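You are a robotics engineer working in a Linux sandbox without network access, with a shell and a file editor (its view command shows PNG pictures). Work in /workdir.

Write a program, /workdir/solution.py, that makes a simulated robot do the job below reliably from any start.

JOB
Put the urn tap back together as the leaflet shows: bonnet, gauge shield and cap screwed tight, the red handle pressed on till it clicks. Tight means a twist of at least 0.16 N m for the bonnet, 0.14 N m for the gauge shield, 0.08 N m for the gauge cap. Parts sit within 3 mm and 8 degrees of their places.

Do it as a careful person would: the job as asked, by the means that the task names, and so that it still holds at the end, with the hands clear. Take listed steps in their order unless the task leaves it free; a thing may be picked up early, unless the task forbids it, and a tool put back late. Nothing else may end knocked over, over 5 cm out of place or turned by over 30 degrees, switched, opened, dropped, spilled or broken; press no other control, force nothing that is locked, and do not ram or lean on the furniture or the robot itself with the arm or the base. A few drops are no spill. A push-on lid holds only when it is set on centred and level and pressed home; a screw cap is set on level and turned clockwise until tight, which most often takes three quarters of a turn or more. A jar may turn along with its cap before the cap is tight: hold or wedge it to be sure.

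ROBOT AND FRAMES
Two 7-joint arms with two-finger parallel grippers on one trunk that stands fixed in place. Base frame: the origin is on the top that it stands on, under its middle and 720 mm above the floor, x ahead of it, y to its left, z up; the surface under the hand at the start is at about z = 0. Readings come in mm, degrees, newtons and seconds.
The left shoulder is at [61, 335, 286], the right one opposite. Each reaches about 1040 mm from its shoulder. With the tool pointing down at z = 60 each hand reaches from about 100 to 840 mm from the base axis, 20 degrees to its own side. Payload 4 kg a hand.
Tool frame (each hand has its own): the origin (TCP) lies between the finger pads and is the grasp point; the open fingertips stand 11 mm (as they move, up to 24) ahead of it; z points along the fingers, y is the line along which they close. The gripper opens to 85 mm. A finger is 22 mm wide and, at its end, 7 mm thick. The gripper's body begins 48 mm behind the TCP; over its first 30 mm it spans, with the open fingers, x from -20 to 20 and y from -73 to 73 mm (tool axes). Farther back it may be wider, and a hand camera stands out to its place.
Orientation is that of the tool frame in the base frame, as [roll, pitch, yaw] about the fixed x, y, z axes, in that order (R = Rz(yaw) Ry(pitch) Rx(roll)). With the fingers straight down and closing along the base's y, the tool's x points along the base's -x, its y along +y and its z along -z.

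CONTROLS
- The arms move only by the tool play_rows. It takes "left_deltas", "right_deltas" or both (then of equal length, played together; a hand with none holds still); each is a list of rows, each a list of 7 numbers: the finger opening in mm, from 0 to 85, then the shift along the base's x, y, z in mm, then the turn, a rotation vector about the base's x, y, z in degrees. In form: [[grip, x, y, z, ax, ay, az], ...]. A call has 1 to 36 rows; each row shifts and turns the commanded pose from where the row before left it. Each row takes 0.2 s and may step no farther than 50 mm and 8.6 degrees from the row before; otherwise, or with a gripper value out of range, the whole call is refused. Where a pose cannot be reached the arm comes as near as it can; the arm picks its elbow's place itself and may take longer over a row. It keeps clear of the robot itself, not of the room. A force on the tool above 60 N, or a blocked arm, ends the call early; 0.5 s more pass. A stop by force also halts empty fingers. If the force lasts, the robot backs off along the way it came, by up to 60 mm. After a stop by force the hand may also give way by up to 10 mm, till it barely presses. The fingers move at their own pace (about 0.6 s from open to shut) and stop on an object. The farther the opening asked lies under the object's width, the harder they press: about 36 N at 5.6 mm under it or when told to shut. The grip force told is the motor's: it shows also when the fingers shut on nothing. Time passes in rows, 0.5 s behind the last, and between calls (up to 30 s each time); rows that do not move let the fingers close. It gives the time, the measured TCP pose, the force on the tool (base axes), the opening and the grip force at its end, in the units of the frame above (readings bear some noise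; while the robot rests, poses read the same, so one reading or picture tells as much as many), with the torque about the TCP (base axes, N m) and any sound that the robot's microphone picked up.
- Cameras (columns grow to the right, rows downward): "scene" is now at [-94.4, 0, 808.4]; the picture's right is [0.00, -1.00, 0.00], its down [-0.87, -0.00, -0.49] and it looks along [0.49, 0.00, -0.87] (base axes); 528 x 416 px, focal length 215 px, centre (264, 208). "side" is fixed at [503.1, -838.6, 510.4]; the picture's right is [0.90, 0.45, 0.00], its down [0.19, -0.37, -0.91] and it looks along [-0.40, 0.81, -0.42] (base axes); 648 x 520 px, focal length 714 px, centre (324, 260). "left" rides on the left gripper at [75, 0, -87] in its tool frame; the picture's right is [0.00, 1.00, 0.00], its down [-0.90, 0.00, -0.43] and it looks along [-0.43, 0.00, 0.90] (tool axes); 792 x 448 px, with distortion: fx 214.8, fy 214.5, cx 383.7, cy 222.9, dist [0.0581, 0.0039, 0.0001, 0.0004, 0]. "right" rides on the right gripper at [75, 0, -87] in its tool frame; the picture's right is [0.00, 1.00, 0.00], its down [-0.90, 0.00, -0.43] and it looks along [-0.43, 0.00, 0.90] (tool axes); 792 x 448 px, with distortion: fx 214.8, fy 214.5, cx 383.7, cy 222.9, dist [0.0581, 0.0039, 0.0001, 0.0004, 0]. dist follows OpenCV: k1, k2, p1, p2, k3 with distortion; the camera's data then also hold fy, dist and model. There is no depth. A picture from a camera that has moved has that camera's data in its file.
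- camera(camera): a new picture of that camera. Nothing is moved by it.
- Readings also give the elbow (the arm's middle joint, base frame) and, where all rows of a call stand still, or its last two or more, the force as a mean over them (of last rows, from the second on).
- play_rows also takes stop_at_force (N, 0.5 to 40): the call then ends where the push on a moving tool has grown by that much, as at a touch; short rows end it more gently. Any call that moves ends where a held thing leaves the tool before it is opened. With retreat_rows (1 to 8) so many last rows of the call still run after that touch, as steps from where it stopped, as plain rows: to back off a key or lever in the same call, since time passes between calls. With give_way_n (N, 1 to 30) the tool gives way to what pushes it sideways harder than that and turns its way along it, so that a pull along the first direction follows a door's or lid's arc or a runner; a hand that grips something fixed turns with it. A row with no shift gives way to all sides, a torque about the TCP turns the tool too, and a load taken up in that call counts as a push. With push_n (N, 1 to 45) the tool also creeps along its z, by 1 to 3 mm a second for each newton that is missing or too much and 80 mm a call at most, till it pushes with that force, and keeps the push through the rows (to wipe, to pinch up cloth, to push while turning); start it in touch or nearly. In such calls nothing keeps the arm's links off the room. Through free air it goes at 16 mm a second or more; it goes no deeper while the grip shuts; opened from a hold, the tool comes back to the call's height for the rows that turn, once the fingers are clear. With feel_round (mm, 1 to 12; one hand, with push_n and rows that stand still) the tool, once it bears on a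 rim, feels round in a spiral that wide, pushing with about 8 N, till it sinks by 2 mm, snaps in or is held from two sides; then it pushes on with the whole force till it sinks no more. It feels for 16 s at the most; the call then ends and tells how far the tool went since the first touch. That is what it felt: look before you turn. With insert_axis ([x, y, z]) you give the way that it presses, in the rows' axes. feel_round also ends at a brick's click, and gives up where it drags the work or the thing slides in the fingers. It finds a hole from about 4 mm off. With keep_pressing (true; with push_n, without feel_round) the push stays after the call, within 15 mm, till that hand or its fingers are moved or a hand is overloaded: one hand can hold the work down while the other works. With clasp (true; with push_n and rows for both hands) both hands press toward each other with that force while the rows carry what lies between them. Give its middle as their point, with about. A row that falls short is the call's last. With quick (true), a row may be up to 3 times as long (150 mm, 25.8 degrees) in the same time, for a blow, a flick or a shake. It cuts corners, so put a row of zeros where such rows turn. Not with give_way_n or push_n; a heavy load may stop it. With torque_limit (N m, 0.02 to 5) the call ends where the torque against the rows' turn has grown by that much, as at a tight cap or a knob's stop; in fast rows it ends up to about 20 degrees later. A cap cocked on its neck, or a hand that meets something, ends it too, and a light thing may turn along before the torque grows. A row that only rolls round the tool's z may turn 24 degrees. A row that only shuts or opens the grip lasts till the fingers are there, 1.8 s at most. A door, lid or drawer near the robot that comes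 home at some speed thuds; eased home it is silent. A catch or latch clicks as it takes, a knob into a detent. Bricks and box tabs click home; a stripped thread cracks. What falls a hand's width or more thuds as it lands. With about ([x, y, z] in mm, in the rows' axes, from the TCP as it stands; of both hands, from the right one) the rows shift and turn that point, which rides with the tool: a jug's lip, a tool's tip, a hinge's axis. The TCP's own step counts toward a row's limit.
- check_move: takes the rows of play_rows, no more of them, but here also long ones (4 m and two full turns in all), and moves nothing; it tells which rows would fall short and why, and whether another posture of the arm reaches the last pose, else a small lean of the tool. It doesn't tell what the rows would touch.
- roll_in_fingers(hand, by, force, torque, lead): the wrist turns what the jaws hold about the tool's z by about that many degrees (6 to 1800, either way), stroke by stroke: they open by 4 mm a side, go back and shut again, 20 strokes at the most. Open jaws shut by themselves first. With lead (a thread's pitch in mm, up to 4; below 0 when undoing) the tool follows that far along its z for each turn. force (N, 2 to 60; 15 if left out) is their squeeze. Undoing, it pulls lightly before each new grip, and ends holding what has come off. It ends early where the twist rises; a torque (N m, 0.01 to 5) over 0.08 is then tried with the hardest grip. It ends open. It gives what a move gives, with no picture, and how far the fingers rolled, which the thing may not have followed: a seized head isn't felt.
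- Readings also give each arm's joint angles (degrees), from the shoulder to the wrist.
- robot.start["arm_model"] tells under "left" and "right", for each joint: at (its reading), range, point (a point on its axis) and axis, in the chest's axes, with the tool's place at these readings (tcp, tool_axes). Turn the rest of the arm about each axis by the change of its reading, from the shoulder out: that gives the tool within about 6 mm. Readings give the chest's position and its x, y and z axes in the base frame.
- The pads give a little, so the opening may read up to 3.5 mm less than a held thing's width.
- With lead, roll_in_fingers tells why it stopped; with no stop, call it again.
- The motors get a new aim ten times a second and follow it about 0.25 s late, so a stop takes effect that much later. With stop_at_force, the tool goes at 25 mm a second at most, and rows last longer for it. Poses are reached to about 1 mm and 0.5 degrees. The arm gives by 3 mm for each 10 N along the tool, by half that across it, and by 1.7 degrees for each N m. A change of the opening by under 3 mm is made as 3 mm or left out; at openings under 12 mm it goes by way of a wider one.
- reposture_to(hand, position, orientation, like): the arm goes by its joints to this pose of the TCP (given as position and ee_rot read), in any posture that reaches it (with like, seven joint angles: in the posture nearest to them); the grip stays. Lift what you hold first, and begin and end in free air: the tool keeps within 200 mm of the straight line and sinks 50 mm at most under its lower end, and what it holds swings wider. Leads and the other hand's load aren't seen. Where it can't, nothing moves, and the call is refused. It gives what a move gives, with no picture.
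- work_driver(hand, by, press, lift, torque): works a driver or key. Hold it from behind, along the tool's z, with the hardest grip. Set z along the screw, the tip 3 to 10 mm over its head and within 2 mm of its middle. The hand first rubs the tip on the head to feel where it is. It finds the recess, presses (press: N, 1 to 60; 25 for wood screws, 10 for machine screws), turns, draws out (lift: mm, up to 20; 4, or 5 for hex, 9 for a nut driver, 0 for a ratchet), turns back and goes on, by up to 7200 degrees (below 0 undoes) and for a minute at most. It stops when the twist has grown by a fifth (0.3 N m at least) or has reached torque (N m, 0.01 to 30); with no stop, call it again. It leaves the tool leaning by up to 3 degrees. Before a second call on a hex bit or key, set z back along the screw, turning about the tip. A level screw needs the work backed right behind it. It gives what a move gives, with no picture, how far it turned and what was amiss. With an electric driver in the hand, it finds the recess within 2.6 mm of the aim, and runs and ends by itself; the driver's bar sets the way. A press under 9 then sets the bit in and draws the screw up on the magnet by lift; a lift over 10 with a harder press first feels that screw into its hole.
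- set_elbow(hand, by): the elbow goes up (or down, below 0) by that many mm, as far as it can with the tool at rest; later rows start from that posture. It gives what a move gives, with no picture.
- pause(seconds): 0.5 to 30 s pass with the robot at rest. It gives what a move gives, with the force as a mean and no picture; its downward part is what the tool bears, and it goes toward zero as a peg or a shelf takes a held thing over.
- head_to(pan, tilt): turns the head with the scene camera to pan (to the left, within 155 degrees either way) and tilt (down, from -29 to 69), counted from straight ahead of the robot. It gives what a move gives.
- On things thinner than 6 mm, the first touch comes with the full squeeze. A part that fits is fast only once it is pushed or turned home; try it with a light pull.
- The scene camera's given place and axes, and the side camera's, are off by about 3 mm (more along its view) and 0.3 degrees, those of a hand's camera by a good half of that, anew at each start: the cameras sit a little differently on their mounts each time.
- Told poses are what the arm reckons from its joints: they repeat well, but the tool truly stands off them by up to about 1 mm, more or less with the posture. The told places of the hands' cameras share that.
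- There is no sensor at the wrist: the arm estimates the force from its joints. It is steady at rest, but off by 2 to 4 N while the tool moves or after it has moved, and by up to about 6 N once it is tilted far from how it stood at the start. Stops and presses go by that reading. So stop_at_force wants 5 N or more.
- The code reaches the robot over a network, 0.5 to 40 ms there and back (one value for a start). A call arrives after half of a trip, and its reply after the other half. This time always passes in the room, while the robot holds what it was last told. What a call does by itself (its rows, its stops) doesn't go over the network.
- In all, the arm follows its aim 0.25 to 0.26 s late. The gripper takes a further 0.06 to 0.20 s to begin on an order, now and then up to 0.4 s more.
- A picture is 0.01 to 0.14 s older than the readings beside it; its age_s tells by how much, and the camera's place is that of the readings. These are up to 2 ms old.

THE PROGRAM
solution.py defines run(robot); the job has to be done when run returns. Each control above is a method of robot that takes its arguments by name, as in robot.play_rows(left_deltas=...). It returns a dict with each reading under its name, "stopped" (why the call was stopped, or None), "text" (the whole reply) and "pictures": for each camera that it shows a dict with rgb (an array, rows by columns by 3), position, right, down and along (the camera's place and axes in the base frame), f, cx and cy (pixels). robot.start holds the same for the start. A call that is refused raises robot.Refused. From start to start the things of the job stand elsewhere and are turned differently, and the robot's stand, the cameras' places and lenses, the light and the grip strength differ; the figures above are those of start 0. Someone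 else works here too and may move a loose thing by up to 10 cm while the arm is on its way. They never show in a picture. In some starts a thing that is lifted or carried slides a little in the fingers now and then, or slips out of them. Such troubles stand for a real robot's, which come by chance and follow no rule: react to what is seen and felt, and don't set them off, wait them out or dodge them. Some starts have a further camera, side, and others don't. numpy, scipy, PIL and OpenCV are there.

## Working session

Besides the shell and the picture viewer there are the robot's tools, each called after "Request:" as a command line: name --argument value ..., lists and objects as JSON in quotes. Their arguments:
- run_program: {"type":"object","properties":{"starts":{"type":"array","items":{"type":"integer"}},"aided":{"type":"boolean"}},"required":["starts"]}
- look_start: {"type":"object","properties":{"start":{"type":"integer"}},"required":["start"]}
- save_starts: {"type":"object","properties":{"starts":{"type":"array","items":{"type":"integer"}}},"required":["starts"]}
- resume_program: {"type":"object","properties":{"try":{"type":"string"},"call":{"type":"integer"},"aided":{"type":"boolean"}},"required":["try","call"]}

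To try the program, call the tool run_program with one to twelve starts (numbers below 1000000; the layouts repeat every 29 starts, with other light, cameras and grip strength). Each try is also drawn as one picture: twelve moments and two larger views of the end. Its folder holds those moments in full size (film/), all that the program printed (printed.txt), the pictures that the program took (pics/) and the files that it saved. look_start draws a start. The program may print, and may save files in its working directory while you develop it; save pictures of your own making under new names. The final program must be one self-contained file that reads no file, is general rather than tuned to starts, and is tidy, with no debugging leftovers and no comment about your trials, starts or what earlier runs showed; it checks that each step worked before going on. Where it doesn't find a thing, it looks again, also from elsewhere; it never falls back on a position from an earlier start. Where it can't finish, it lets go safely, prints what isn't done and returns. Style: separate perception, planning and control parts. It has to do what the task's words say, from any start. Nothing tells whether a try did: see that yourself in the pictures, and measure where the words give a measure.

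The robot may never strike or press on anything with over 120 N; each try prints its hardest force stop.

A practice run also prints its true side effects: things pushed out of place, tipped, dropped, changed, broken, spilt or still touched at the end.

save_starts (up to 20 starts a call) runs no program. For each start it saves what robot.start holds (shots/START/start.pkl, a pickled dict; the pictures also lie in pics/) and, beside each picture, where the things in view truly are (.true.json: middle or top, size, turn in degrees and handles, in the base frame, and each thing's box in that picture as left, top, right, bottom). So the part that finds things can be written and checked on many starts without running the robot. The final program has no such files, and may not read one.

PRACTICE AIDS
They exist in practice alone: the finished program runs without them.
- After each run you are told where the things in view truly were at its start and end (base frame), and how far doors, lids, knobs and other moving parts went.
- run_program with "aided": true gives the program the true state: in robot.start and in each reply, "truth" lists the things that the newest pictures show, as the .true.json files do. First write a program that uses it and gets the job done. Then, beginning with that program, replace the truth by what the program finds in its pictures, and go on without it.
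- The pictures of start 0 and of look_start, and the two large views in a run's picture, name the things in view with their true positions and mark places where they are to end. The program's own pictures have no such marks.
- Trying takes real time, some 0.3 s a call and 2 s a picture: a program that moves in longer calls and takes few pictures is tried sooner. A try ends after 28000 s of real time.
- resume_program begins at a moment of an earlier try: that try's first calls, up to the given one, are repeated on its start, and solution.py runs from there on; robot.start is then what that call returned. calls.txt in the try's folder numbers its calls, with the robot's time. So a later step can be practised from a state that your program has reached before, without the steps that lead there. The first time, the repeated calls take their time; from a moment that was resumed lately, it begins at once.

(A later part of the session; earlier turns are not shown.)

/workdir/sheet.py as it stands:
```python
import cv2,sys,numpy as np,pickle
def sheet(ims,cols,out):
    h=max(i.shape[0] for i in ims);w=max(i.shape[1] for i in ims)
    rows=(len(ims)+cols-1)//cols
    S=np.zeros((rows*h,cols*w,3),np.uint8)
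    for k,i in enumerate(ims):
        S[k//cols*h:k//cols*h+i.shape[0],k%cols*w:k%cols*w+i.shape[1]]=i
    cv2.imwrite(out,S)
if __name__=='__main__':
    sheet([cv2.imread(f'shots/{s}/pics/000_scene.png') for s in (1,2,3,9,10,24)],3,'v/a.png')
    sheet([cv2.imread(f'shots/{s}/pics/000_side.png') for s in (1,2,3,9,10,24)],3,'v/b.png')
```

```bash
cd /workdir && cat src/d_*.py src/e_*.py rec.py dev.py | cut -c1-200
```

```text
# ======================================================================================
# Perception
# ======================================================================================


class View:
    """A picture with the pinhole camera that took it."""

    def __init__(self, picture, pose=None):
        self.rgb = np.asarray(picture["rgb"], np.uint8)
        self.pose = pose or self.told_pose(picture)
        self.focal = np.array([picture["f"], picture.get("fy", picture["f"])], float)
        self.centre = np.array([picture["cx"], picture["cy"]], float) - 0.5
        self.dist = np.array(picture.get("dist", np.zeros(5)), float)
        self.cache = {}
        self.covered = np.zeros(self.rgb.shape[:2], np.uint8)

    @staticmethod
    def told_pose(picture):
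        axes = np.column_stack([picture["right"], picture["down"], picture["along"]])
        return Pose(np.array(picture["position"], float), Rotation.from_matrix(axes).as_matrix())

    def project(self, points):
        """Pixels of points; those behind the camera or far off its axis land outside the picture."""
        c = self.pose.local(points)
        x, y = np.moveaxis(np.clip(c[..., :2] / np.maximum(c[..., 2:], 1e-3), -4, 4), -1, 0)
        k1, k2, p1, p2, k3 = self.dist
        r2 = x * x + y * y
        grow = 1 + r2 * (k1 + r2 * (k2 + r2 * k3))
        bent = np.stack([x * grow + 2 * p1 * x * y + p2 * (r2 + 2 * x * x),
                         y * grow + 2 * p2 * x * y + p1 * (r2 + 2 * y * y)], -1)
        return np.where(c[..., 2:] > 1, bent * self.focal + self.centre, -1e3)

    def rays(self, pixels):
        matrix = np.array([[self.focal[0], 0, self.centre[0]], [0, self.focal[1], self.centre[1]], [0, 0, 1]])
        flat = cv2.undistortPointsIter(np.asarray(pixels, float).reshape(-1, 1, 2), matrix, self.dist, None, None,
                                       (cv2.TERM_CRITERIA_COUNT, 30, 0))[:, 0]
        return unit(np.column_stack([flat, np.ones(len(flat))]) @ self.pose.R.T)

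    def on_level(self, pixels, z):
        """Where the rays of pixels meet the level z."""
        rays = self.rays(pixels)
        return self.pose.p + rays * (z - self.pose.p[2]) / np.minimum(rays[:, 2:], -1e-3)

    def sees(self, pixels, border=3):
        return ((pixels > border) & (pixels < np.array(self.rgb.shape[1::-1]) - 1 - border)).all(-1)

    def draw(self, mask, hulls):
        """Fill the outlines of convex pieces into a mask."""
        for hull in hulls:
            pixels = self.project(hull)
            pixels = pixels[pixels[:, 0] > -999]
            if len(pixels) > 2:
                cv2.fillConvexPoly(mask, cv2.convexHull(np.round(pixels * 8).astype(np.int32)), 1, shift=3)
        return mask

    def cover(self, hulls):
        """The same view, less what these convex pieces stand in front of."""
        view = copy(self)
        view.covered = self.covered | cv2.dilate(self.draw(np.zeros_like(self.covered), hulls), np.ones((5, 5)))
        return view

    def seen_from(self, frame):
        """The same view, with the camera's pose given in another frame."""
        view = copy(self)
        view.pose = frame.inverse() @ self.pose
        return view

    def open_at(self, pixels):
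        """Whether pixels are in the picture and not covered."""
        inside = self.sees(pixels)
        column, row = np.moveaxis(np.round(pixels * inside[..., None]).astype(int), -1, 0)
        return inside & (self.covered[row, column] == 0)

    def shows(self, points):
        return self.open_at(self.project(points))

    def normals(self, points, tangents):
        """Pixels of edge points, and the edges' normals in the picture."""
        pixels = self.project(points)
        along = unit(self.project(points + 0.2 * tangents) - pixels)
        return pixels, along[:, ::-1] * [1, -1]

    def steepness(self, pixels, normals):
        """How fast the colour changes across edges at pixels (any shape that ends in points by 2)."""
        if "slopes" not in self.cache:
            smooth = cv2.GaussianBlur(self.rgb.astype(np.float32), (0, 0), 0.6)
            self.cache["slopes"] = [cv2.Scharr(smooth, cv2.CV_32F, *order) / 32 for order in ((1, 0), (0, 1))]
        grid = pixels.reshape(-1, len(normals), 2).astype(np.float32)
        dx, dy = (cv2.remap(slope, grid, None, cv2.INTER_CUBIC) for slope in self.cache["slopes"])
        across = np.linalg.norm(dx * normals[:, :1] + dy * normals[:, 1:], axis=-1)
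        along = np.linalg.norm(dx * normals[:, 1:] - dy * normals[:, :1], axis=-1)
        return np.maximum(across - 0.5 * along, 0).reshape(pixels.shape[:-1])

    def nearest_edges(self, pixels, normals, reach):
        """How far along its normal the picture's edge lies from each pixel, and how clear it is (0 to 1)."""
        steps = np.arange(-reach - 0.25, reach + 0.3, 0.25)
        steep = self.steepness(pixels + steps[:, None, None] * normals, normals)
        before, here, after = steep[:-2], steep[1:-1], steep[2:]
        peaks = np.where((here >= before) & (here > after), here, 0)
        best = (np.sqrt(peaks) * np.exp(-0.5 * (steps[1:-1, None] / reach) ** 2)).argmax(0), np.arange(len(pixels))
        bend = np.maximum(2 * here[best] - before[best] - after[best], 1e-6)
        offsets = steps[1:-1][best[0]] + 0.125 * np.clip((after[best] - before[best]) / bend, -1, 1)
        return offsets, np.clip((peaks[best] - 3) / 12, 0, 1)


@dataclass
class Match:
    """A fitted pose, and how well the pictures bear it out."""
    pose: Pose
    score: float = 0.0  # the share of the shape's edges that are seen
    edges: int = 0  # how many edge points were looked for
    colour: float = 0.0  # the share of its silhouette that has its colour
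    footprint: float = 0.0  # how well its patch on the table's map stands out

    @property
    def evidence(self):
        return self.edges * (self.score - 0.35)

    @property
    def convincing(self):
        return self.score > 0.27 and self.colour > 0.25


def fit(shape, guess, views, spread, pivot=np.zeros(3), axes=np.eye(3), reaches=(4, 3, 2, 1.5, 1.2, 1.2)):
    """Move a shape until its edges lie on those in the pictures.

    spread tells how far the guess may be off: three shifts along axes, and three turns about them at the shape's pivot.
    """
    centre, state = guess.apply(pivot), np.zeros(6)
    spread = np.maximum(np.array(spread, float), 1e-3)
    pose, score = guess, 0.0
    for reach in reaches:
        slopes, offsets, clarity = [], [], []
        for view in views:
            points, tangents = shape.edges(pose.local(view.pose.p))
            wanted = view.shows(pose.apply(points))
            if wanted.sum() < 6:
                continue
            points = pose.apply(points[wanted])
            pixels, normals = view.normals(points, tangents[wanted] @ pose.R.T)
            offset, clear = view.nearest_edges(pixels, normals, reach)
            push = np.column_stack([((view.project(points + 0.1 * a) - pixels) * normals).sum(1) / 0.1 for a in axes.T])
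            lever = np.radians((points - pose.apply(pivot)) @ axes)
            slopes.append(np.hstack([push, np.cross(lever, push)]))
            offsets.append(offset)
            clarity.append(clear)
        if not slopes:
            return Match(guess)
        slopes, offsets, clarity = np.vstack(slopes), np.concatenate(offsets), np.concatenate(clarity)
        step, noise = np.zeros(6), 0.25 ** 2 * max(len(offsets) / 25, 1)
        for _ in range(4):
            weights = clarity / (1 + ((offsets - slopes @ step) / max(reach / 3, 0.4)) ** 2) ** 2 / noise
            step = np.linalg.solve(slopes.T @ (slopes * weights[:, None]) + np.diag(spread ** -2),
                                   slopes.T @ (weights * offsets) - state / spread ** 2)
        state += step
        spin = Rotation.from_rotvec(np.radians(axes @ state[3:])).as_matrix()
        pose = guess.turned(spin, centre).shifted(axes @ state[:3])
        score = np.mean((abs(offsets - slopes @ step) < 0.7) * np.minimum(2 * clarity, 1))
    return Match(pose, score, len(offsets))


def shift_search(shape, guesses, views, shifts):
    """The guess, with one of the shifts added, whose edges lie best on those in the pictures."""
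    best, found = -1.0, guesses[0]
    for guess in guesses:
        total, count = np.zeros((2, len(shifts)))
        for view in views:
            points, tangents = (a[::len(a) // 140 + 1] for a in shape.edges(guess.local(view.pose.p)))
            if len(points) < 6:
                continue
            _, normals = view.normals(guess.apply(points), tangents @ guess.R.T)
            pixels = view.project(guess.apply(points) + shifts[:, None])
            shown = view.open_at(pixels)
            total += (np.sqrt(np.minimum(view.steepness(pixels, normals), 16)) * shown).sum(1)
            count += shown.sum(1)
        merit = total / (count + 0.15 * count.max() + 1)
        if merit.max() > best:
            best, found = merit.max(), guess.shifted(shifts[merit.argmax()])
    return found


def level_shifts(reach, step):
    steps = np.arange(-int(reach / step), int(reach / step) + 1) * step
    shifts = np.array([[x, y, 0] for x in steps for y in steps])
    return shifts[np.linalg.norm(shifts, axis=1) <= reach]


def camera_mount(picture, tool):
    """Where a hand's camera sits on its tool, from the outline of the open fingers in its picture."""
    view = View(picture, tool.inverse() @ View.told_pose(picture))
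    edges = joined(line_samples(a * side, b * side, np.linalg.norm(b - a) / 8.5)
                   for a, b in FINGER_EDGES for side in ([1, 1, 1], [1, -1, 1]))
    outline = SimpleNamespace(edges=lambda eye: edges)
    shifts = np.mgrid[-5:6, -5:6, -5:6].reshape(3, -1).T
    _, normals = view.normals(*edges)
    sharp = np.minimum(view.steepness(view.project(edges[0] + shifts[:, None]), normals), 20).mean(1)
    match = fit(outline, at(*shifts[sharp.argmax()]), [view], [3, 3, 3, 0.15, 0.15, 0.15], pivot=view.pose.p,
                reaches=(3, 2, 1.5, 1.5))
    return match.pose.inverse() @ view.pose
from k import *
class Rec:
    def __init__(s,run,start=None):
        d=glob.glob(f'runs/{int(run):03d}_start{"*" if start is None else start}')[0]; s.dir=d
        s.__dict__.update(pickle.load(open(d+'/rec.pkl','rb')))
        st=s.start; chest=Pose(np.array(st["chest position"],float),Rotation.from_matrix(np.array(st["chest axes"],float).T).as_matrix())
        s.A={h:ArmModel(st['arm_model'][h],chest) for h in HANDS}; s.views={}
    def pic(s,i):
        p=dict(s.pics[i]); p['rgb']=cv2.imdecode(p['rgb'],1); return p
    def un(s,x):
        if isinstance(x,tuple):
            if x[0]=='view':
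                if x[1] not in s.views: s.views[x[1]]=View(s.pic(x[1]))
                v=copy(s.views[x[1]]); v.pose=Pose(x[2],x[3]); v.covered=cv2.imdecode(x[4],0); v.index=x[1]; return v
            if x[0]=='pose': return Pose(x[1],x[2])
            if x[0]=='load': return Load(x[1],s.un(x[2]))
            if x[0]=='step': return step_of(x[1])
            if x[0]=='kind': return next(k for k in [TAP,BLOCK,*PARTS.values()] if k.label==x[1])
            if x[0]=='match': return Match(s.un(x[1]),x[2],0,x[3])
        if isinstance(x,list): return [s.un(a) for a in x]
        if isinstance(x,dict): return {a:s.un(b) for a,b in x.items()}
        return x
    def event(s,i):
        e=s.events[i]; sc=Scene([s.A[h].foot for h in HANDS]); sc.__dict__.update(s.un(e['state']))
        for o in s.events[:i+1]:
            if 'maps' in o: sc.free,sc.clutter=o['maps'][0],o['maps'][1].astype(float)
        return sc,s.un(e['args']),e
def edgepts(shape,pose,v):
    p,_=shape.edges(pose.local(v.pose.p)); return pose.apply(p)
def truepose(name,e):
    t=e['truth'].get(PARTS[name].label); return t and np.array(t['centre'])
import pickle,glob,json,sys,time
from sheet import sheet
np.set_printoptions(precision=2,suppress=True,linewidth=200)
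def tri(obs):
    A=np.zeros((3,3));b=np.zeros(3)
    for v,px in obs:
        d=v.rays([px])[0];M=np.eye(3)-np.outer(d,d);A+=M;b+=M@v.pose.p
    p=np.linalg.solve(A,b)
    return p,[np.linalg.norm(v.project(p)-px).round(1) for v,px in obs]
def loadpic(f):
    d=json.load(open(f[:-4]+'.json')); d['rgb']=cv2.imread(f)[:,:,::-1].copy(); return d
def toolpose(r,h): return Pose(np.array(r[h+'_position'],float), Rotation.from_euler('xyz',r[h+'_ee_rot'],degrees=True).as_matrix())
def zoom(v,centre,half=50,k=5,pts=(),gain=1.0,cols=((0,0,255),(255,0,0),(0,255,255),(255,0,255))):
    c=np.round(v.project(np.array(centre,float)) if len(centre)==3 else centre).astype(int)
    hx,hy=(half,half) if np.isscalar(half) else half
    M=np.array([[k,0,(hx-c[0])*k],[0,k,(hy-c[1])*k]],float)
    im=cv2.warpAffine(cv2.convertScaleAbs(v.rgb[:,:,::-1],alpha=gain),M,(int(2*hx*k),int(2*hy*k)),flags=cv2.INTER_CUBIC)
    for P,col in zip(pts,cols):
        P=np.asarray(P,float)
        if len(P)==0: continue
        for u in (v.project(P) if P.shape[-1]==3 else P).reshape(-1,2):
            u=M@[*u,1]
            if abs(u).max()<5000: cv2.circle(im,(int(u[0]*8),int(u[1]*8)),8,col,-1,cv2.LINE_AA,3)
    return im
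def circ(c,r,n=60,R=np.eye(3)):
    a=np.linspace(0,2*np.pi,n,endpoint=False); return np.array(c)+r*np.stack([np.cos(a),np.sin(a),0*a],1)@R.T
def seg(a,b,n=20): return np.linspace(np.array(a,float),np.array(b,float),n)
def boxpts(lo,hi,n=15):
    c=np.array([[x,y,z] for x in (lo[0],hi[0]) for y in (lo[1],hi[1]) for z in (lo[2],hi[2])],float)
    return np.vstack([seg(c[i],c[j],n) for i in range(8) for j in range(i) if bin(i^j).count('1')==1])
from scipy.optimize import least_squares
MOUNT={'left':Pose(np.array([74.5,0.2,-86.7]),Rotation.from_matrix(np.array([[0,1,0],[-.903,0,-.43],[-.43,0,.903]]).T).as_matrix())}
def delta(v): return Pose(np.array(v[:3],float),Rotation.from_rotvec(np.radians(v[3:6])).as_matrix())
def paramfit(build,x0,views,prior=None,reaches=(5,3,2,1.5,1.5,1.2),verbose=True):
    """build(x,k,eye=None)->(shape,pose,campose); numeric fit with fixed sample topology per round"""
    x=np.array(x0,float)
    def raw(x,k):
        sh,pose,cp=build(x,k); eye=pose.local(cp.p)
        S=[]
        for piece,pp in sh.drawn:
            S.append(rawedges(piece,pp.local(eye),pp))
        p,t=joined(S); return sh,pose,cp,eye,p,t
    for reach in reaches:
        data=[]
        for k,v in enumerate(views):
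            sh,pose,cp,eye,p,t=raw(x,k); v.pose=cp
            keep=~sh.hides(p,eye)&v.sees(v.project(pose.apply(p)))
            u,n=v.normals(pose.apply(p[keep]),t[keep]@pose.R.T)
            o,w=v.nearest_edges(u,n,reach); data.append((keep,u+o[:,None]*n,n,np.sqrt(w/(1+(o/max(reach/3,0.35))**2))))
        def res(y):
            R=[]
            for k,v in enumerate(views):
                sh,pose,cp,eye,p,t=raw(y,k); v.pose=cp; keep,u,n,w=data[k]
                R.append(w*((v.project(pose.apply(p[keep]))-u)*n).sum(1))
            if prior is not None: R.append((y-x0)/np.array(prior)*0.8)
            return np.concatenate(R)
        r=least_squares(res,x,max_nfev=3,method='trf',x_scale='jac'); x=r.x
        res(x)
    if verbose: print('median res',np.median(abs(r.fun)))
    return x,data
def rawedges(piece,eye,pp):
    def ls(a,b,n): 
        return a+(np.arange(n)[:,None]+.5)/n*(b-a),np.tile(unit(b-a),(n,1))
    if isinstance(piece,Block):
        S=[ls(piece.corners[i],piece.corners[i|b],24) for i in range(8) for b in (1,2,4) if not i&b]
    else:
        a=np.linspace(0,2*np.pi,48,endpoint=False)
        S=[(np.column_stack([r*np.cos(a),r*np.sin(a),h+0*a]),np.column_stack([-np.sin(a),np.cos(a),0*a])) for h,r in piece.rings]
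        for (h0,r0),(h1,r1) in zip(piece.outline,piece.outline[1:]):
            if piece.sides and h1-h0>0.01:
                c=(r0+(r1-r0)/(h1-h0)*(eye[2]-h0))/max(np.hypot(*eye[:2]),1e-6)
                for s in (-1,1):
                    out=heading(bearing(eye)+s*np.degrees(np.arccos(np.clip(c,-1,1))))
                    k=1 if abs(c)<1 else 0.5
                    S.append(ls(k*r0*out+h0*Z,k*r1*out+h1*Z,12))
    p,t=joined(S); return pp.apply(p),t@pp.R.T
```

```bash
cd /workdir && ls runs | tail -20; sed -n '/=== seal/,$p' runs/034_start6/trace.txt | cut -c1-210 | head -90
```

```text
025_start9
026_start0
027_start0
028_start0
029_start0
030_start0
031_start0
032_start0
032_start1
032_start7
033_start0
033_start2
033_start3
033_start7
034_start0
034_start1
034_start2
034_start24
034_start25
034_start6
605  933.6 >> assemble =================== seal
607  937.3 r play (3, array([ 0. ,  0. , 39.6]))  -> [228.1 -16.7 230.4] F [3.  0.6 2.3] w 20.1 0.0 q [10, 53, -101, 107, 52, 88, -30]   
608  944.2 r play (32, array([  73. , -657.8,    0. ]))  -> [ 300.5 -674.5  229.8] F [2.6 1.7 0.7] w 20.1 0.1 q [-100, 57, -97, 96, 56, 92, -54]   
609  946.4 r play (8, array([  0.,   0., 100.]))  -> [ 300.7 -674.   330.1] F [ 2.1  0.2 -0.1] w 20.1 0.0 q [-100, 48, -99, 83, 48, 101, -46]   
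610  951.5 r repo   -> [ 301.2 -674.1  330.1] F [ 3.  -1.   1.4] w 20.1 0.0 q [-54, 15, 1, 84, 0, 81, 0]   
612  959.3 l play (36, array([  92.5, -809.9,    0. ]))  -> [ 393.1 -135.9  328.5] F [ 1.9  1.2 -0.8] w 25.1 0.1 q [8, 20, -42, 103, -28, 26, 53]   
613  960.6 l play (4, array([-92. , -71.3,   0. ]))  -> [ 300.5 -206.9  328.3] F [ 2.   0.7 -2. ] w 25.1 0.1 q [13, 24, -51, 105, -30, 17, 60]   
614  964.7 l play (18, array([   0. ,    0. , -241.4]))  -> [ 301.2 -206.5   87.6] F [ 1.7 -0.5  1.1] w 25.1 0.0 q [15, 62, -55, 118, -15, -23, 72]   
614  964.7 >> take left cost 7.0 lean 51
615  964.7 PIC 102 left
615  964.7 E77 SIGHT 0.1s seal [ 302.2 -301.5    4. ] tilt 0 yaw -0 TRUE [302.0, -302.0, 4.0] tilt 0 (n615)
616  966.6 l play (6, array([  0.6, -44.2, -34.5]))  -> [ 302.3 -250.8   53. ] F [ 1.4 -0.4 -1.1] w 25.1 0.1 q [22, 67, -52, 111, -14, -23, 72]   
617  966.6 PIC 103 left
617  966.6 E78 SIGHT 0.2s seal [ 302.1 -301.6    3.8] tilt 0 yaw -0 TRUE [302.0, -302.0, 4.0] tilt 0 (n617)
618  967.5 l play (1, array([-0.1, -0.1, -0.2]))  -> [ 302.4 -250.7   53.2] F [ 1.4 -0.4 -0.9] w 25.1 0.1 q [22, 67, -52, 111, -14, -23, 72]   
619  971.1 l play (15, array([  0. , -35. , -28.3])) {'stop_at_force': 6.0} -> [ 302.3 -286.3   24.1] F [ 1.6  0.9 -1.3] w 25.1 0.1 q [26, 72, -51, 105, -15, -23, 74]   
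620  972.0 l play (1, array([0., 0., 0.]))  -> [ 302.3 -286.3   24.1] F [ 1.6  0.7 -1.2] w 12.5 16.6 q [26, 72, -51, 105, -15, -23, 74]   
621  972.7 l play (1, array([0., 0., 4.]))  -> [ 302.4 -286.1   28.6] F [ 1.3 -0.3 -1.7] w 12.5 16.5 q [26, 71, -51, 105, -15, -23, 73]   
622  974.0 l play (4, array([ 0. , 35. , 28.3]))  -> [ 302.1 -251.2   56.4] F [ 1.7 -0.1 -0.3] w 12.5 16.3 q [22, 67, -52, 111, -15, -23, 72]   
622  974.0 >> set_down 
623  974.0 PIC 104 left
623  974.0 E79 SIGHT_LOAD 0.1s seal slid False 0.70 0.71 held [-9.3  0.  27.2] ax [ 44.7   0.  -35.9] | [ 302.1 -266.5   36.1] tilt 0 yaw -0 TRUE [302.0, -267.0, 36.0] tilt 1 (n623)
625  976.0 l play (4, array([ 0.,  0., 50.]))  -> [ 301.9 -251.   106.8] F [ 0.9  0.2 -1.8] w 12.5 16.7 q [21, 59, -53, 111, -21, -18, 72]   
626  983.6 l play (15, array([-27.4, 111.5,   0. ]))  -> [ 275.1 -139.2  106.5] F [ 2.1 -1.4 -0.2] w 12.5 16.5 q [105, 48, 19, 102, 55, 48, -137]   
627  985.1 l play (5, array([  0. ,   0. , -48.2]))  -> [ 274.6 -140.1   58.5] F [ 2.2 -0.9 -0.7] w 12.5 16.4 q [102, 54, 14, 102, 60, 48, -145]   
628  985.1 PIC 105 left
628  985.1 E80 SIGHT_LOAD 0.1s seal slid False 0.78 0.78 held [-9.3  0.  27.2] ax [ 44.7   0.  -35.9] | [ 290.  -140.1   38.3] tilt 0 yaw 90 TRUE [291.0, -140.0, 39.0] tilt 1 (n628)
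629  986.0 l play (1, array([  0. ,   0. , -14.8]))  -> [ 274.5 -139.3   43.7] F [ 3.  -1.1  1.6] w 12.5 16.5 q [102, 56, 14, 102, 61, 47, -146]   
630  987.9 l play (7, array([  0. ,   0. , -20.3])) {'stop_at_force': 6.0} -> [ 275.  -139.5   23.8] F [ 2.2 -1.4  1.4] w 12.5 16.1 q [101, 58, 12, 101, 63, 47, -150]   
631  988.8 l play (1, array([0., 0., 0.]))  -> [ 274.6 -139.    23.4] F [ 1.2 -1.5  0.9] w 24.3 0.0 q [102, 58, 12, 101, 63, 47, -150]   
632  990.8 l play (7, array([-42.9,   0. ,  34.4]))  -> [ 231.7 -139.4   58.1] F [ 4.3 -2.5  0.5] w 24.7 0.0 q [101, 54, 4, 101, 62, 56, -149]   
633  992.4 l play (1, array([0., 0., 0.]))  -> [ 232.1 -139.4   57.8] F [ 4.5 -2.7  0.7] w 27.7 0.1 q [101, 54, 4, 101, 62, 56, -149]   
635  993.7 l play (4, array([ 0.,  0., 50.]))  -> [ 231.9 -139.1  107.7] F [ 2.5 -1.2  1.2] w 27.7 0.0 q [101, 48, 4, 101, 60, 60, -143]   
636  996.1 l play (9, array([-6.8, 37.5,  0. ]))  -> [ 225.2 -102.2  108.5] F [0.5 0.4 0.6] w 27.7 0.1 q [50, 38, -30, 99, 24, 50, -61]   
637  997.2 l play (3, array([  0. ,   0. , -20.5]))  -> [ 225.  -101.5   87.1] F [ 0.4 -1.2 -1.3] w 27.7 0.1 q [50, 40, -29, 100, 26, 47, -62]   
637  997.2 >> take left cost 0.7 lean 0
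638  997.2 PIC 106 left
638  997.2 E81 SIGHT 0.1s seal [ 290.4 -139.2    4.2] tilt 0 yaw 90 TRUE [291.0, -140.0, 4.0] tilt 0 (n638)
639  999.3 l play (7, array([ 65.4, -36.7, -14.8]))  -> [ 290.3 -138.2   72.3] F [ 0.5 -0.2 -0.6] w 27.7 0.1 q [47, 47, -29, 88, 27, 52, -56]   
640  999.3 PIC 107 left
640  999.3 E82 SIGHT 0.2s seal [ 290.5 -139.2    3.8] tilt 0 yaw 90 TRUE [291.0, -140.0, 4.0] tilt 0 (n640)
641 1000.2 l play (1, array([ 0.1,  0. , -0.4]))  -> [ 290.3 -138.2   72.7] F [ 0.6 -0.3 -0.6] w 27.7 0.0 q [47, 47, -29, 88, 27, 52, -56]   
642 1003.8 l play (15, array([  0.,   0., -45.])) {'stop_at_force': 6.0} -> [ 290.  -138.6   27.2] F [ 1.4  0.  -0.5] w 27.7 0.1 q [48, 51, -26, 90, 29, 46, -57]   
643 1004.7 l play (1, array([0., 0., 0.]))  -> [ 290.3 -138.5   27.1] F [ 0.9  0.2 -0.4] w 12.9 14.5 q [48, 51, -26, 89, 29, 46, -57]   
644 1005.4 l play (1, array([0., 0., 4.]))  -> [ 290.4 -138.4   31.3] F [ 0.4 -0.8  0.4] w 12.9 14.5 q [48, 51, -27, 89, 29, 47, -57]   
645 1006.7 l play (4, array([ 0.,  0., 45.]))  -> [ 290.8 -138.6   75.9] F [ 0.6 -1.4 -1.4] w 12.9 14.5 q [47, 47, -28, 88, 26, 52, -55]   
647 1009.0 l play (7, array([  0.,   0., 100.]))  -> [ 290.3 -138.9  176.4] F [-0.6 -0.1 -1.9] w 12.9 14.6 q [45, 40, -33, 81, 23, 66, -52]   
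648 1011.1 l play (8, array([-115.1,  184.1,    0. ]))  -> [174.9  46.1 176. ] F [ 0.3 -0.8 -0.1] w 12.9 14.6 q [32, 15, -44, 122, 14, 48, -38]   
649 1012.1 l play (2, array([ 0. ,  0. , -2.2]))  -> [175.1  46.  173.7] F [ 0.   0.7 -1.2] w 12.9 14.8 q [32, 15, -43, 122, 15, 48, -38]   
649 1012.1 >> lower 
650 1012.1 PIC 108 left
650 1012.1 E83 SIGHT_LOAD 0.1s seal slid False 0.48 0.42 held [ 0.4  0.  27.2] ax [  0.2   0.  -57.3] | [175.5  45.7 150.5] tilt 0 yaw 74 TRUE [175.0, 46.0, 151.0] tilt 1 (n650)
651 1014.3 l play (8, array([ 52.4, -53.7, -30. ]))  -> [227.6  -8.5 143.9] F [ 1.7 -0.8 -0.3] w 12.9 15.0 q [35, 27, -39, 113, 23, 48, -41]   
652 1014.3 PIC 109 left
652 1014.3 E84 SIGHT_LOAD 0.1s seal slid False 0.43 0.50 held [ 0.4  0.  27.2] ax [  0.2   0.  -57.3] | [228.   -8.8 120.7] tilt 0 yaw 74 TRUE [228.0, -9.0, 121.0] tilt 1 (n652)
652 1014.3 E85 SIGHT_TARGET 0.2s meets [228.9  -8.2  89.8] rests [228.9  -8.2  86.1] tap [229.6  59.4  -0.2]
653 1015.4 l play (1, array([0.8, 0.6, 0. ]))  -> [228.5  -7.5 143.8] F [ 1.  -1.1  0.1] w 12.9 14.5 q [35, 27, -39, 113, 23, 48, -41]   
654 1016.5 l play (3, array([ -0.1,  -0.4, -15.2]))  -> [228.9  -7.9 128.2] F [ 0.  -0.8  0.7] w 12.9 14.1 q [36, 29, -37, 114, 25, 45, -42]   
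655 1017.3 l play (1, array([-0.3,  0. , -1.1])) {'stop_at_force': 6.0} -> [227.8  -8.6 127.1] F [ 1.9 -1.1  0. ] w 12.9 14.8 q [37, 29, -37, 114, 25, 45, -43]   
656 1018.0 l play (1, array([ 0.4,  0.4, -1.5])) {'stop_at_force': 6.0} -> [228.9  -7.6 126.1] F [ 0.9 -1.3 -0.2] w 12.9 15.2 q [36, 29, -37, 114, 25, 45, -42]   
657 1018.7 l play (1, array([-0.3, -0.2, -2. ])) {'stop_at_force': 6.0} -> [227.9  -7.6 123.7] F [ 0.1  0.  -1. ] w 12.9 14.5 q [37, 29, -37, 114, 25, 44, -43]   
658 1019.4 l play (1, array([ 0.3, -0.2, -1.1])) {'stop_at_force': 6.0} -> [229.   -7.8 122.8] F [ 0.4  0.4 -1.5] w 12.9 15.0 q [37, 29, -37, 114, 25, 44, -43]   
659 1020.1 l play (1, array([-0.3, -0.1, -1.7])) {'stop_at_force': 6.0} -> [228.9  -8.8 121.5] F [ 0.6 -0.6 -0.3] w 12.9 14.8 q [37, 29, -37, 114, 25, 44, -43]   
660 1020.9 l play (1, array([-0.3,  0.5, -1.9])) {'stop_at_force': 6.0} -> [227.9  -7.5 119.3] F [-1.1 -1.2 -0.2] w 12.9 14.5 q [37, 29, -36, 115, 26, 44, -43]   
661 1021.8 l play (2, array([ 0.5, -0.4,  9.3]))  -> [228.7  -8.3 129. ] F [ 1.2 -1.1 -1.7] w 12.9 15.0 q [36, 28, -37, 114, 24, 45, -42]   
662 1022.5 l play (1, array([-0.2,  0.2, -1.9])) {'stop_at_force': 6.0} -> [228.7  -8.2 126.4] F [ 1.4 -0.1 -2.2] w 12.9 14.3 q [37, 29, -37, 114, 25, 45, -42]   
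663 1023.2 l play (1, array([-0.2,  0.2, -0.8])) {'stop_at_force': 6.0} -> [227.7  -7.9 125.4] F [ 0.9 -0.1 -2. ] w 12.9 14.8 q [37, 29, -37, 114, 25, 45, -43]   
664 1024.0 l play (1, array([ 0.4,  0. , -1.3])) {'stop_at_force': 6.0} -> [228.7  -8.1 124.3] F [ 1.3 -1.2 -0.9] w 12.9 14.9 q [37, 29, -37, 114, 25, 44, -43]   
665 1024.7 l play (1, array([ 0. ,  0. , -1.7])) {'stop_at_force': 6.0} -> [228.7  -7.7 123.1] F [ 0.4 -0.1  0.6] w 12.9 14.7 q [37, 29, -37, 114, 25, 44, -43]   
666 1025.4 l play (1, array([-0.2, -0.1, -2. ])) {'stop_at_force': 6.0} -> [228.5  -7.7 121. ] F [ 1.1 -0.1  1.3] w 12.9 14.7 q [37, 29, -36, 114, 25, 44, -43]   
667 1026.1 l play (1, array([ 0. ,  0. , -1.4])) {'stop_at_force': 6.0} -> [228.3  -7.6 119.8] F [ 1.   0.2 -0.6] w 12.9 14.5 q [37, 29, -36, 114, 25, 44, -43]   
668 1027.5 l play (3, array([ 0. ,  0. , -6.4])) {'stop_at_force': 6.0} -> [229.1  -8.4 114.8] F [ 0.7 -2.4 -3.4] w 12.9 14.8 q [38, 30, -36, 115, 26, 43, -44] stopped in row 3 (left hand): the force on the too
669 1027.5 PIC 110 left
669 1027.5 E86 SIGHT_LOAD 0.1s seal slid False 0.54 0.57 held [ 0.4  0.  27.2] ax [  0.2   0.  -57.3] | [229.6  -8.8  91.6] tilt 0 yaw 74 TRUE [229.0, -9.0, 92.0] tilt 8 (n669)
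670 1028.9 l play (1, array([0., 0., 0.]))  -> [229.1  -8.5 114.8] F [-0.3 -1.2  0.7] w 22.8 0.1 q [38, 30, -36, 115, 26, 43, -44]   
671 1029.9 l play (2, array([ 0. ,  0. , 14.4]))  -> [228.7  -7.7 131.3] F [ 0.4 -1.  -0.2] w 22.8 0.2 q [36, 28, -37, 114, 24, 46, -42]   
671 1029.9 >> inspect 
672 1031.6 l play (1, array([0., 0., 0.]))  -> [228.7  -7.8 131.2] F [ 0.4 -1.2 -0.4] w 25.8 0.1 q [36, 28, -37, 114, 24, 46, -42]   
674 1032.8 l play (3, array([-0.2,  0. , 17.2]))  -> [228.1  -8.1 148.9] F [-0.1 -1.1 -1.1] w 25.8 0.1 q [35, 27, -39, 112, 22, 49, -40]   
675 1032.8 PIC 111 left
676 1035.0 l play (8, array([-52.5,  53.6,  30. ]))  -> [175.7  45.8 178.2] F [ 1.1 -1.2 -0.4] w 25.8 0.0 q [31, 15, -44, 121, 14, 49, -37]   
677 1035.0 PIC 112 left
677 1035.0 E87 SIGHT_FITTED 0.0s seal True | [228.9  -8.4  69.9] tilt 0 yaw -91 TRUE [229.0, -9.0, 92.0] tilt 8 (n677)
677 1035.0 >> assemble =================== tube
679 1037.5 l play (4, array([ 0. ,  0. , 53.6]))  -> [176.2  45.7 232.4] F [ 0.1 -0.6 -1.3] w 25.8 0.0 q [27, 9, -46, 115, 7, 59, -30]   
680 1044.3 l play (30, array([124.7, 628.8,   0. ]))  -> [299.9 675.  232. ] F [ 0.3 -1.1  0.4] w 25.8 0.0 q [-52, 19, 4, 98, -2, 63, 2]   
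681 1046.4 l play (8, array([  0.,   0., 100.]))  -> [300.2 674.5 331.9] F [ 0.5  1.1 -1.4] w 25.8 0.1 q [-51, 15, 5, 84, -1, 81, 2]   
682 1047.5 r play (1, array([0., 0., 0.]))  -> [ 301.3 -673.9  330.1] F [ 3.  -0.8  1.6] w 28.1 0.0 q [-54, 15, 1, 84, 0, 81, 0]   
684 1055.3 r play (36, array([-60.6, 772.4,   0. ]))  -> [240.8  99.  329.8] F [2.8 2.3 1.9] w 28.1 0.1 q [40, 28, -45, 74, 19, 86, -8]   
685 1058.5 r play (13, array([   0. ,    0. , -165.3]))  -> [240.6  98.3 164.4] F [2.2 2.  1.7] w 28.1 0.1 q [41, 36, -41, 94, 26, 60, -15]   
```

```bash
cd /workdir && tail -40 runs/034_start24/trace.txt | cut -c1-260; grep -h "TEXT" runs/03*/trace.txt | cut -c1-400 | sort | uniq -c | head; cat runs/034_start24/printed.txt | tail
```

```text
285  483.6 r play (11, array([  0. ,   0. , 155.9]))  -> [ 85.2 198.7 174.1] F [-0.4 -0.1 -0.9] w 28.9 0.1 q [89, 36, 3, 80, -2, 64, -87]   
286  485.1 r play (5, array([0., 0., 0.]))  -> [ 85.2 198.6 174. ] F [-0.4 -0.2 -0.9] w 28.9 0.0 q [89, 36, 3, 80, -2, 64, -87]   
287  487.8 r play (11, array([   0.2,   -0.1, -156. ]))  -> [ 87.8 202.4  26.7] F [ 2.7 -0.5 13.8] w 28.9 0.1 q [90, 48, 4, 88, -2, 43, -88]   
287  487.8 !! TROUBLE in assemble the hand fell short of where it was sent
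287  487.8 >> recover 
288  488.5 r play (1, array([0., 0., 0.]))  -> [ 87.8 201.8  25.8] F [ 2.9 -1.2 13.1] w 28.9 0.1 q [90, 49, 4, 88, -2, 44, -88]   
288  488.5 >> assemble =================== handle
289  488.5 check_move NO right hand would fall short: row 2, 3, 4, 5, 6, 7, 8, 9, 10, 11, 12 (row 2: the arm would meet the other arm; short by 49.0 mm and 20.0 degrees; another posture
291  492.9 r play (11, array([  0.,   0., 156.]))  -> [ 85.3 198.2 174.7] F [-0.3 -1.9 -1.1] w 28.9 0.0 q [89, 36, 3, 80, -2, 64, -87]   
292  494.5 r play (5, array([0., 0., 0.]))  -> [ 85.5 198.1 174.3] F [-0.3 -2.  -1.1] w 28.9 0.1 q [89, 36, 3, 80, -2, 64, -87]   
293  497.2 r play (11, array([   0.3,   -0.5, -155.7]))  -> [ 87.5 201.   26.8] F [ 1.2 -2.3 12.9] w 28.9 0.1 q [90, 48, 4, 88, -2, 43, -88]   
293  497.2 !! TROUBLE in assemble the hand fell short of where it was sent
293  497.2 >> recover 
294  497.9 r play (1, array([0., 0., 0.]))  -> [ 87.6 200.9  26. ] F [ 2.2 -2.3 12.3] w 28.9 0.1 q [90, 49, 4, 88, -2, 44, -88]   
294  497.9 >> assemble =================== handle
295  497.9 check_move NO right hand would fall short: row 2, 3, 4, 5, 6, 7, 8, 9, 10, 11, 12 (row 2: the arm would meet the other arm; short by 50.0 mm and 20.0 degrees; another posture
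297  502.3 r play (11, array([  0. ,   0. , 155.7]))  -> [ 85.6 197.9 174.2] F [-1.9 -0.5 -0.7] w 28.9 0.0 q [89, 37, 3, 80, -2, 64, -87]   
298  503.8 r play (5, array([0., 0., 0.]))  -> [ 85.6 197.9 173.9] F [-2.1 -0.4 -0.6] w 28.9 0.1 q [89, 37, 3, 80, -2, 64, -87]   
299  506.6 r play (11, array([   0.1,   -0.2, -156.1]))  -> [ 87.4 201.   26.5] F [ 1.2 -1.3 14.2] w 28.9 0.0 q [90, 48, 4, 88, -2, 44, -88]   
299  506.6 !! TROUBLE in assemble the hand fell short of where it was sent
299  506.6 >> recover 
300  507.3 r play (1, array([0., 0., 0.]))  -> [ 87.5 200.7  26. ] F [ 1.6 -1.3 13.6] w 28.9 0.1 q [90, 49, 4, 88, -2, 43, -88]   
300  507.3 >> assemble =================== handle
301  507.3 check_move NO right hand would fall short: row 2, 3, 4, 5, 6, 7, 8, 9, 10, 11, 12 (row 2: the arm would meet the other arm; short by 50.0 mm and 20.0 degrees; another posture
303  511.7 r play (11, array([  0. ,   0. , 156.1]))  -> [ 85.5 197.6 174.1] F [-0.7  0.4  0.3] w 28.9 0.0 q [89, 36, 3, 80, -2, 64, -87]   
304  513.2 r play (5, array([0., 0., 0.]))  -> [ 85.6 197.6 173.9] F [-1.   0.3  0.3] w 28.9 0.1 q [89, 37, 3, 80, -2, 64, -87]   
305  516.0 r play (11, array([   0. ,   -0.3, -156.1]))  -> [ 87.9 200.7  26.5] F [ 1.  -1.1 12.9] w 28.9 0.1 q [90, 49, 4, 88, -2, 44, -88]   
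305  516.0 !! TROUBLE in assemble the hand fell short of where it was sent
305  516.0 >> recover 
306  516.7 r play (1, array([0., 0., 0.]))  -> [ 88.  200.6  25.7] F [ 2.1 -1.2 12.8] w 28.9 0.0 q [90, 49, 4, 88, -2, 43, -88]   
306  516.7 >> assemble =================== handle
307  516.7 check_move NO right hand would fall short: row 2, 3, 4, 5, 6, 7, 8, 9, 10, 11, 12 (row 2: the arm would meet the other arm; short by 48.0 mm and 19.0 degrees; another posture
309  521.1 r play (11, array([  0. ,   0. , 156.1]))  -> [ 85.7 197.3 174.4] F [-1.2 -1.7 -1.1] w 28.9 0.2 q [89, 36, 4, 80, -2, 64, -87]   
310  522.6 r play (5, array([0., 0., 0.]))  -> [ 85.7 197.2 174. ] F [-1.1 -1.7 -0.9] w 28.9 0.1 q [89, 36, 3, 80, -2, 64, -87]   
311  525.3 r play (11, array([   0.1,   -0.4, -156. ]))  -> [ 87.9 200.7  26.6] F [ 2.2 -0.9 13.7] w 28.9 0.0 q [90, 48, 4, 88, -2, 44, -88]   
311  525.3 !! TROUBLE in assemble the hand fell short of where it was sent
312  526.0 r play (1, array([0., 0., 0.]))  -> [ 87.9 200.   25.7] F [ 2.3 -0.3 13.3] w 28.9 0.0 q [90, 49, 4, 88, -2, 44, -88]   
314  529.3 r play (11, array([  0.,   0., 156.]))  -> [ 85.5 197.1 174.2] F [ 0.3 -0.8 -1.3] w 28.9 0.1 q [89, 37, 4, 80, -2, 65, -87]   
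315  530.8 r play (5, array([0., 0., 0.]))  -> [ 85.5 196.9 174. ] F [ 0.2 -0.8 -0.9] w 28.9 0.1 q [89, 37, 4, 80, -2, 65, -87]   
316  533.5 r play (11, array([  -0.2,   -0.3, -156. ]))  -> [ 87.5 199.9  26.7] F [ 0.  -1.4 13.7] w 28.9 0.0 q [90, 48, 4, 88, -2, 44, -88]   
      1   5   15.8 TEXT t: 15.8 left_position: [301.1, 674.3, 330.0] left_ee_rot: [-179.9, -0.1, 55.0] left_wrist_force: [1.1, 0.7, 0.6] left_moment: [-0.22, 0.27, -0.06] left_width: 85.2 left_grasp_force: 0.1 left_joint angles: [-53.9, 15.1, 1.7, 84.6, -0.4, 80.3, 0.6] left_elbow: [120.1, 422.1, 692.0] right_position: [33
      1 255  437.1 TEXT head pan, tilt: [51.8, 68.8]
tap handle: the hand fell short of where it was sent
tap handle: the hand fell short of where it was sent
tap handle: the hand fell short of where it was sent
tap handle: the hand fell short of where it was sent
tap handle: the hand fell short of where it was sent
tap handle: the hand fell short of where it was sent
tap handle: the hand fell short of where it was sent
tap handle: the hand fell short of where it was sent
Not done: tap handle, gauge seal, sight tube, gauge shield, gauge cap
calls 316 t 533.5 cpu 51
```

```bash
cd /workdir && sed -n '/=== handle/,$p' runs/034_start24/trace.txt | cut -c1-330 | head -50; ls runs/034_start24; sed -n 250,260p runs/034_start24/calls.txt | cut -c1-300; grep -h "TEXT" runs/03*/trace.txt | head -1 | cut -c330-1200
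```

```text
249  432.9 >> assemble =================== handle
250  435.4 r play (1, array([0., 0., 0.]))  -> [ 84.1 201.2 176.7] F [-0.4 -1.1 -0.8] w 28.9 0.0 q [89, 36, 2, 80, -2, 64, -87]   
251  435.4 check_move NO right hand would fall short: row 1, 2, 3, 4, 5, 6, 7, 8, 9, 10, 11, 12 (row 1: the arm would meet the other arm; short by 115.0 mm and 0.0 degrees; another post
252  435.4 check_move NO right hand would fall short: row 1 (row 1: the arm would meet the other arm; short by 115.0 mm and 0.0 degrees; another posture of the arm reaches the last pose
253  435.4 check_move NO right hand would fall short: row 1 (row 1: the arm would meet the other arm; short by 191.0 mm and 0.0 degrees; another posture of the arm reaches the last pose
254  435.4 check_move NO right hand would fall short: row 1 (row 1: the arm would meet the other arm; short by 157.0 mm and 0.0 degrees; another posture of the arm reaches the last pose
255  437.1 TEXT head pan, tilt: [51.8, 68.8]
255  437.1 r play (13, array([  0. ,   0. , 193.4]))  -> [ 84.  200.9 213.8] F [ 0.3 -0.2  0.4] w 28.9 0.1 q [89, 34, 3, 76, -2, 69, -87]   
256  438.6 r play (5, array([0., 0., 0.]))  -> [ 84.  200.8 213.6] F [ 0.2 -0.4  0.3] w 28.9 0.1 q [89, 34, 3, 76, -2, 69, -87]   
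257  441.4 r play (11, array([   0. ,   -0.3, -156.4]))  -> [ 84.2 200.6  57.4] F [-0.1 -0.8 -0.1] w 28.9 0.2 q [88, 46, 2, 87, -2, 47, -86]   
257  441.4 !! TROUBLE in assemble the hand fell short of where it was sent
257  441.4 >> recover 
258  442.1 r play (1, array([0., 0., 0.]))  -> [ 84.2 200.4  57.3] F [-0.1 -0.8  0.1] w 28.9 0.0 q [88, 46, 2, 87, -2, 47, -86]   
258  442.1 >> assemble =================== handle
259  442.1 check_move NO right hand would fall short: row 2, 3, 4, 5, 6, 7, 8, 9, 10, 11, 12 (row 2: the arm would meet the other arm; short by 52.0 mm and 21.0 degrees; another posture
261  445.9 r play (8, array([  0. ,   0. , 116.4]))  -> [ 84.4 200.3 174.5] F [-0.6 -0.8 -0.1] w 28.9 0.0 q [89, 36, 2, 80, -2, 63, -87]   
262  447.4 r play (5, array([0., 0., 0.]))  -> [ 84.3 200.5 174.1] F [-0.8 -1.  -0.2] w 28.9 0.1 q [89, 36, 2, 80, -2, 63, -87]   
263  450.3 r play (11, array([   0.3,   -0.3, -155.9]))  -> [ 86.7 203.5  26.8] F [ 1.2 -1.3 14.2] w 28.9 0.0 q [90, 48, 4, 88, -1, 43, -88]   
263  450.3 !! TROUBLE in assemble the hand fell short of where it was sent
263  450.3 >> recover 
264  451.0 r play (1, array([0., 0., 0.]))  -> [ 86.9 203.6  26.6] F [ 1.5 -1.2 13.8] w 28.9 0.0 q [90, 48, 4, 88, -1, 43, -88]   
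264  451.0 >> assemble =================== handle
265  451.0 check_move NO right hand would fall short: row 2, 3, 4, 5, 6, 7, 8, 9, 10, 11, 12 (row 2: the arm would meet the other arm; short by 52.0 mm and 21.0 degrees; another posture
267  455.4 r play (11, array([  0. ,   0. , 155.9]))  -> [ 84.7 199.6 173.8] F [-1.  -0.1 -1.1] w 28.9 0.1 q [89, 36, 3, 80, -2, 63, -87]   
268  456.9 r play (5, array([0., 0., 0.]))  -> [ 84.7 199.6 173.8] F [-1.  -0.1 -1.2] w 28.9 0.1 q [89, 36, 3, 80, -2, 64, -87]   
269  459.6 r play (11, array([   0.4,   -0.9, -156.2]))  -> [ 86.7 202.9  27.1] F [-0.5 -1.4 14.5] w 28.9 0.1 q [90, 48, 4, 88, -2, 43, -88]   
269  459.6 !! TROUBLE in assemble the hand fell short of where it was sent
269  459.6 >> recover 
270  460.4 r play (1, array([0., 0., 0.]))  -> [ 87.1 202.6  26.3] F [ 0.1 -1.2 14.2] w 28.9 0.1 q [90, 48, 4, 88, -1, 42, -88]   
270  460.4 >> assemble =================== handle
271  460.4 check_move NO right hand would fall short: row 2, 3, 4, 5, 6, 7, 8, 9, 10, 11, 12 (row 2: the arm would meet the other arm; short by 51.0 mm and 20.0 degrees; another posture
273  464.8 r play (11, array([  0. ,   0. , 156.2]))  -> [ 84.8 198.9 174.5] F [ 0.4 -0.4 -0.4] w 28.9 0.1 q [89, 36, 3, 80, -2, 64, -87]   
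274  466.3 r play (5, array([0., 0., 0.]))  -> [ 84.8 199.2 174.5] F [ 0.5 -0.4 -0.3] w 28.9 0.1 q [89, 36, 3, 80, -2, 64, -87]   
275  469.0 r play (11, array([   0.1,   -0.4, -155.5]))  -> [ 86.9 202.2  26.8] F [-0.8  0.2 14.5] w 28.9 0.1 q [90, 48, 3, 89, -2, 43, -87]   
275  469.0 !! TROUBLE in assemble the hand fell short of where it was sent
275  469.0 >> recover 
276  469.7 r play (1, array([0., 0., 0.]))  -> [ 86.7 202.1  26.5] F [-0.3 -1.1 14.7] w 28.9 0.1 q [90, 48, 4, 88, -2, 43, -88]   
276  469.7 >> assemble =================== handle
277  469.7 check_move NO right hand would fall short: row 2, 3, 4, 5, 6, 7, 8, 9, 10, 11, 12 (row 2: the arm would meet the other arm; short by 49.0 mm and 20.0 degrees; another posture
279  474.2 r play (11, array([  0. ,   0. , 155.5]))  -> [ 85.  198.7 174.4] F [-1.4 -0.1 -1.6] w 28.9 0.1 q [89, 36, 3, 80, -2, 64, -87]   
280  475.7 r play (5, array([0., 0., 0.]))  -> [ 85.  198.7 174.1] F [-1.4 -0.2 -1.8] w 28.9 0.1 q [89, 36, 3, 80, -2, 64, -87]   
281  478.4 r play (11, array([   0.2,   -0.5, -155.9]))  -> [ 87.5 202.2  26.5] F [ 1.5 -1.6 12.7] w 28.9 0.1 q [90, 48, 4, 88, -2, 43, -88]   
281  478.4 !! TROUBLE in assemble the hand fell short of where it was sent
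281  478.4 >> recover 
282  479.2 r play (1, array([0., 0., 0.]))  -> [ 87.6 201.9  26. ] F [ 1.4 -1.7 12.9] w 28.9 0.0 q [90, 48, 4, 88, -2, 43, -88]   
282  479.2 >> assemble =================== handle
283  479.2 check_move NO right hand would fall short: row 2, 3, 4, 5, 6, 7, 8, 9, 10, 11, 12 (row 2: the arm would meet the other arm; short by 49.0 mm and 20.0 degrees; another posture
285  483.6 r play (11, array([  0. ,   0. , 155.9]))  -> [ 85.2 198.7 174.1] F [-0.4 -0.1 -0.9] w 28.9 0.1 q [89, 36, 3, 80, -2, 64, -87]   
286  485.1 r play (5, array([0., 0., 0.]))  -> [ 85.2 198.6 174. ] F [-0.4 -0.2 -0.9] w 28.9 0.0 q [89, 36, 3, 80, -2, 64, -87]   
287  487.8 r play (11, array([   0.2,   -0.1, -156. ]))  -> [ 87.8 202.4  26.7] F [ 2.7 -0.5 13.8] w 28.9 0.1 q [90, 48, 4, 88, -2, 43, -88]   
calls.txt
film
film.png
pics
printed.txt
rec.pkl
solution.py
trace.txt
250 435.4 s play_rows
251 435.5 s check_move
252 435.9 s check_move
253 436.0 s check_move
254 436.0 s check_move
255 437.1 s play_rows
256 438.6 s play_rows
257 441.4 s play_rows
258 442.1 s play_rows
259 443.3 s check_move
260 443.7 s check_move
```

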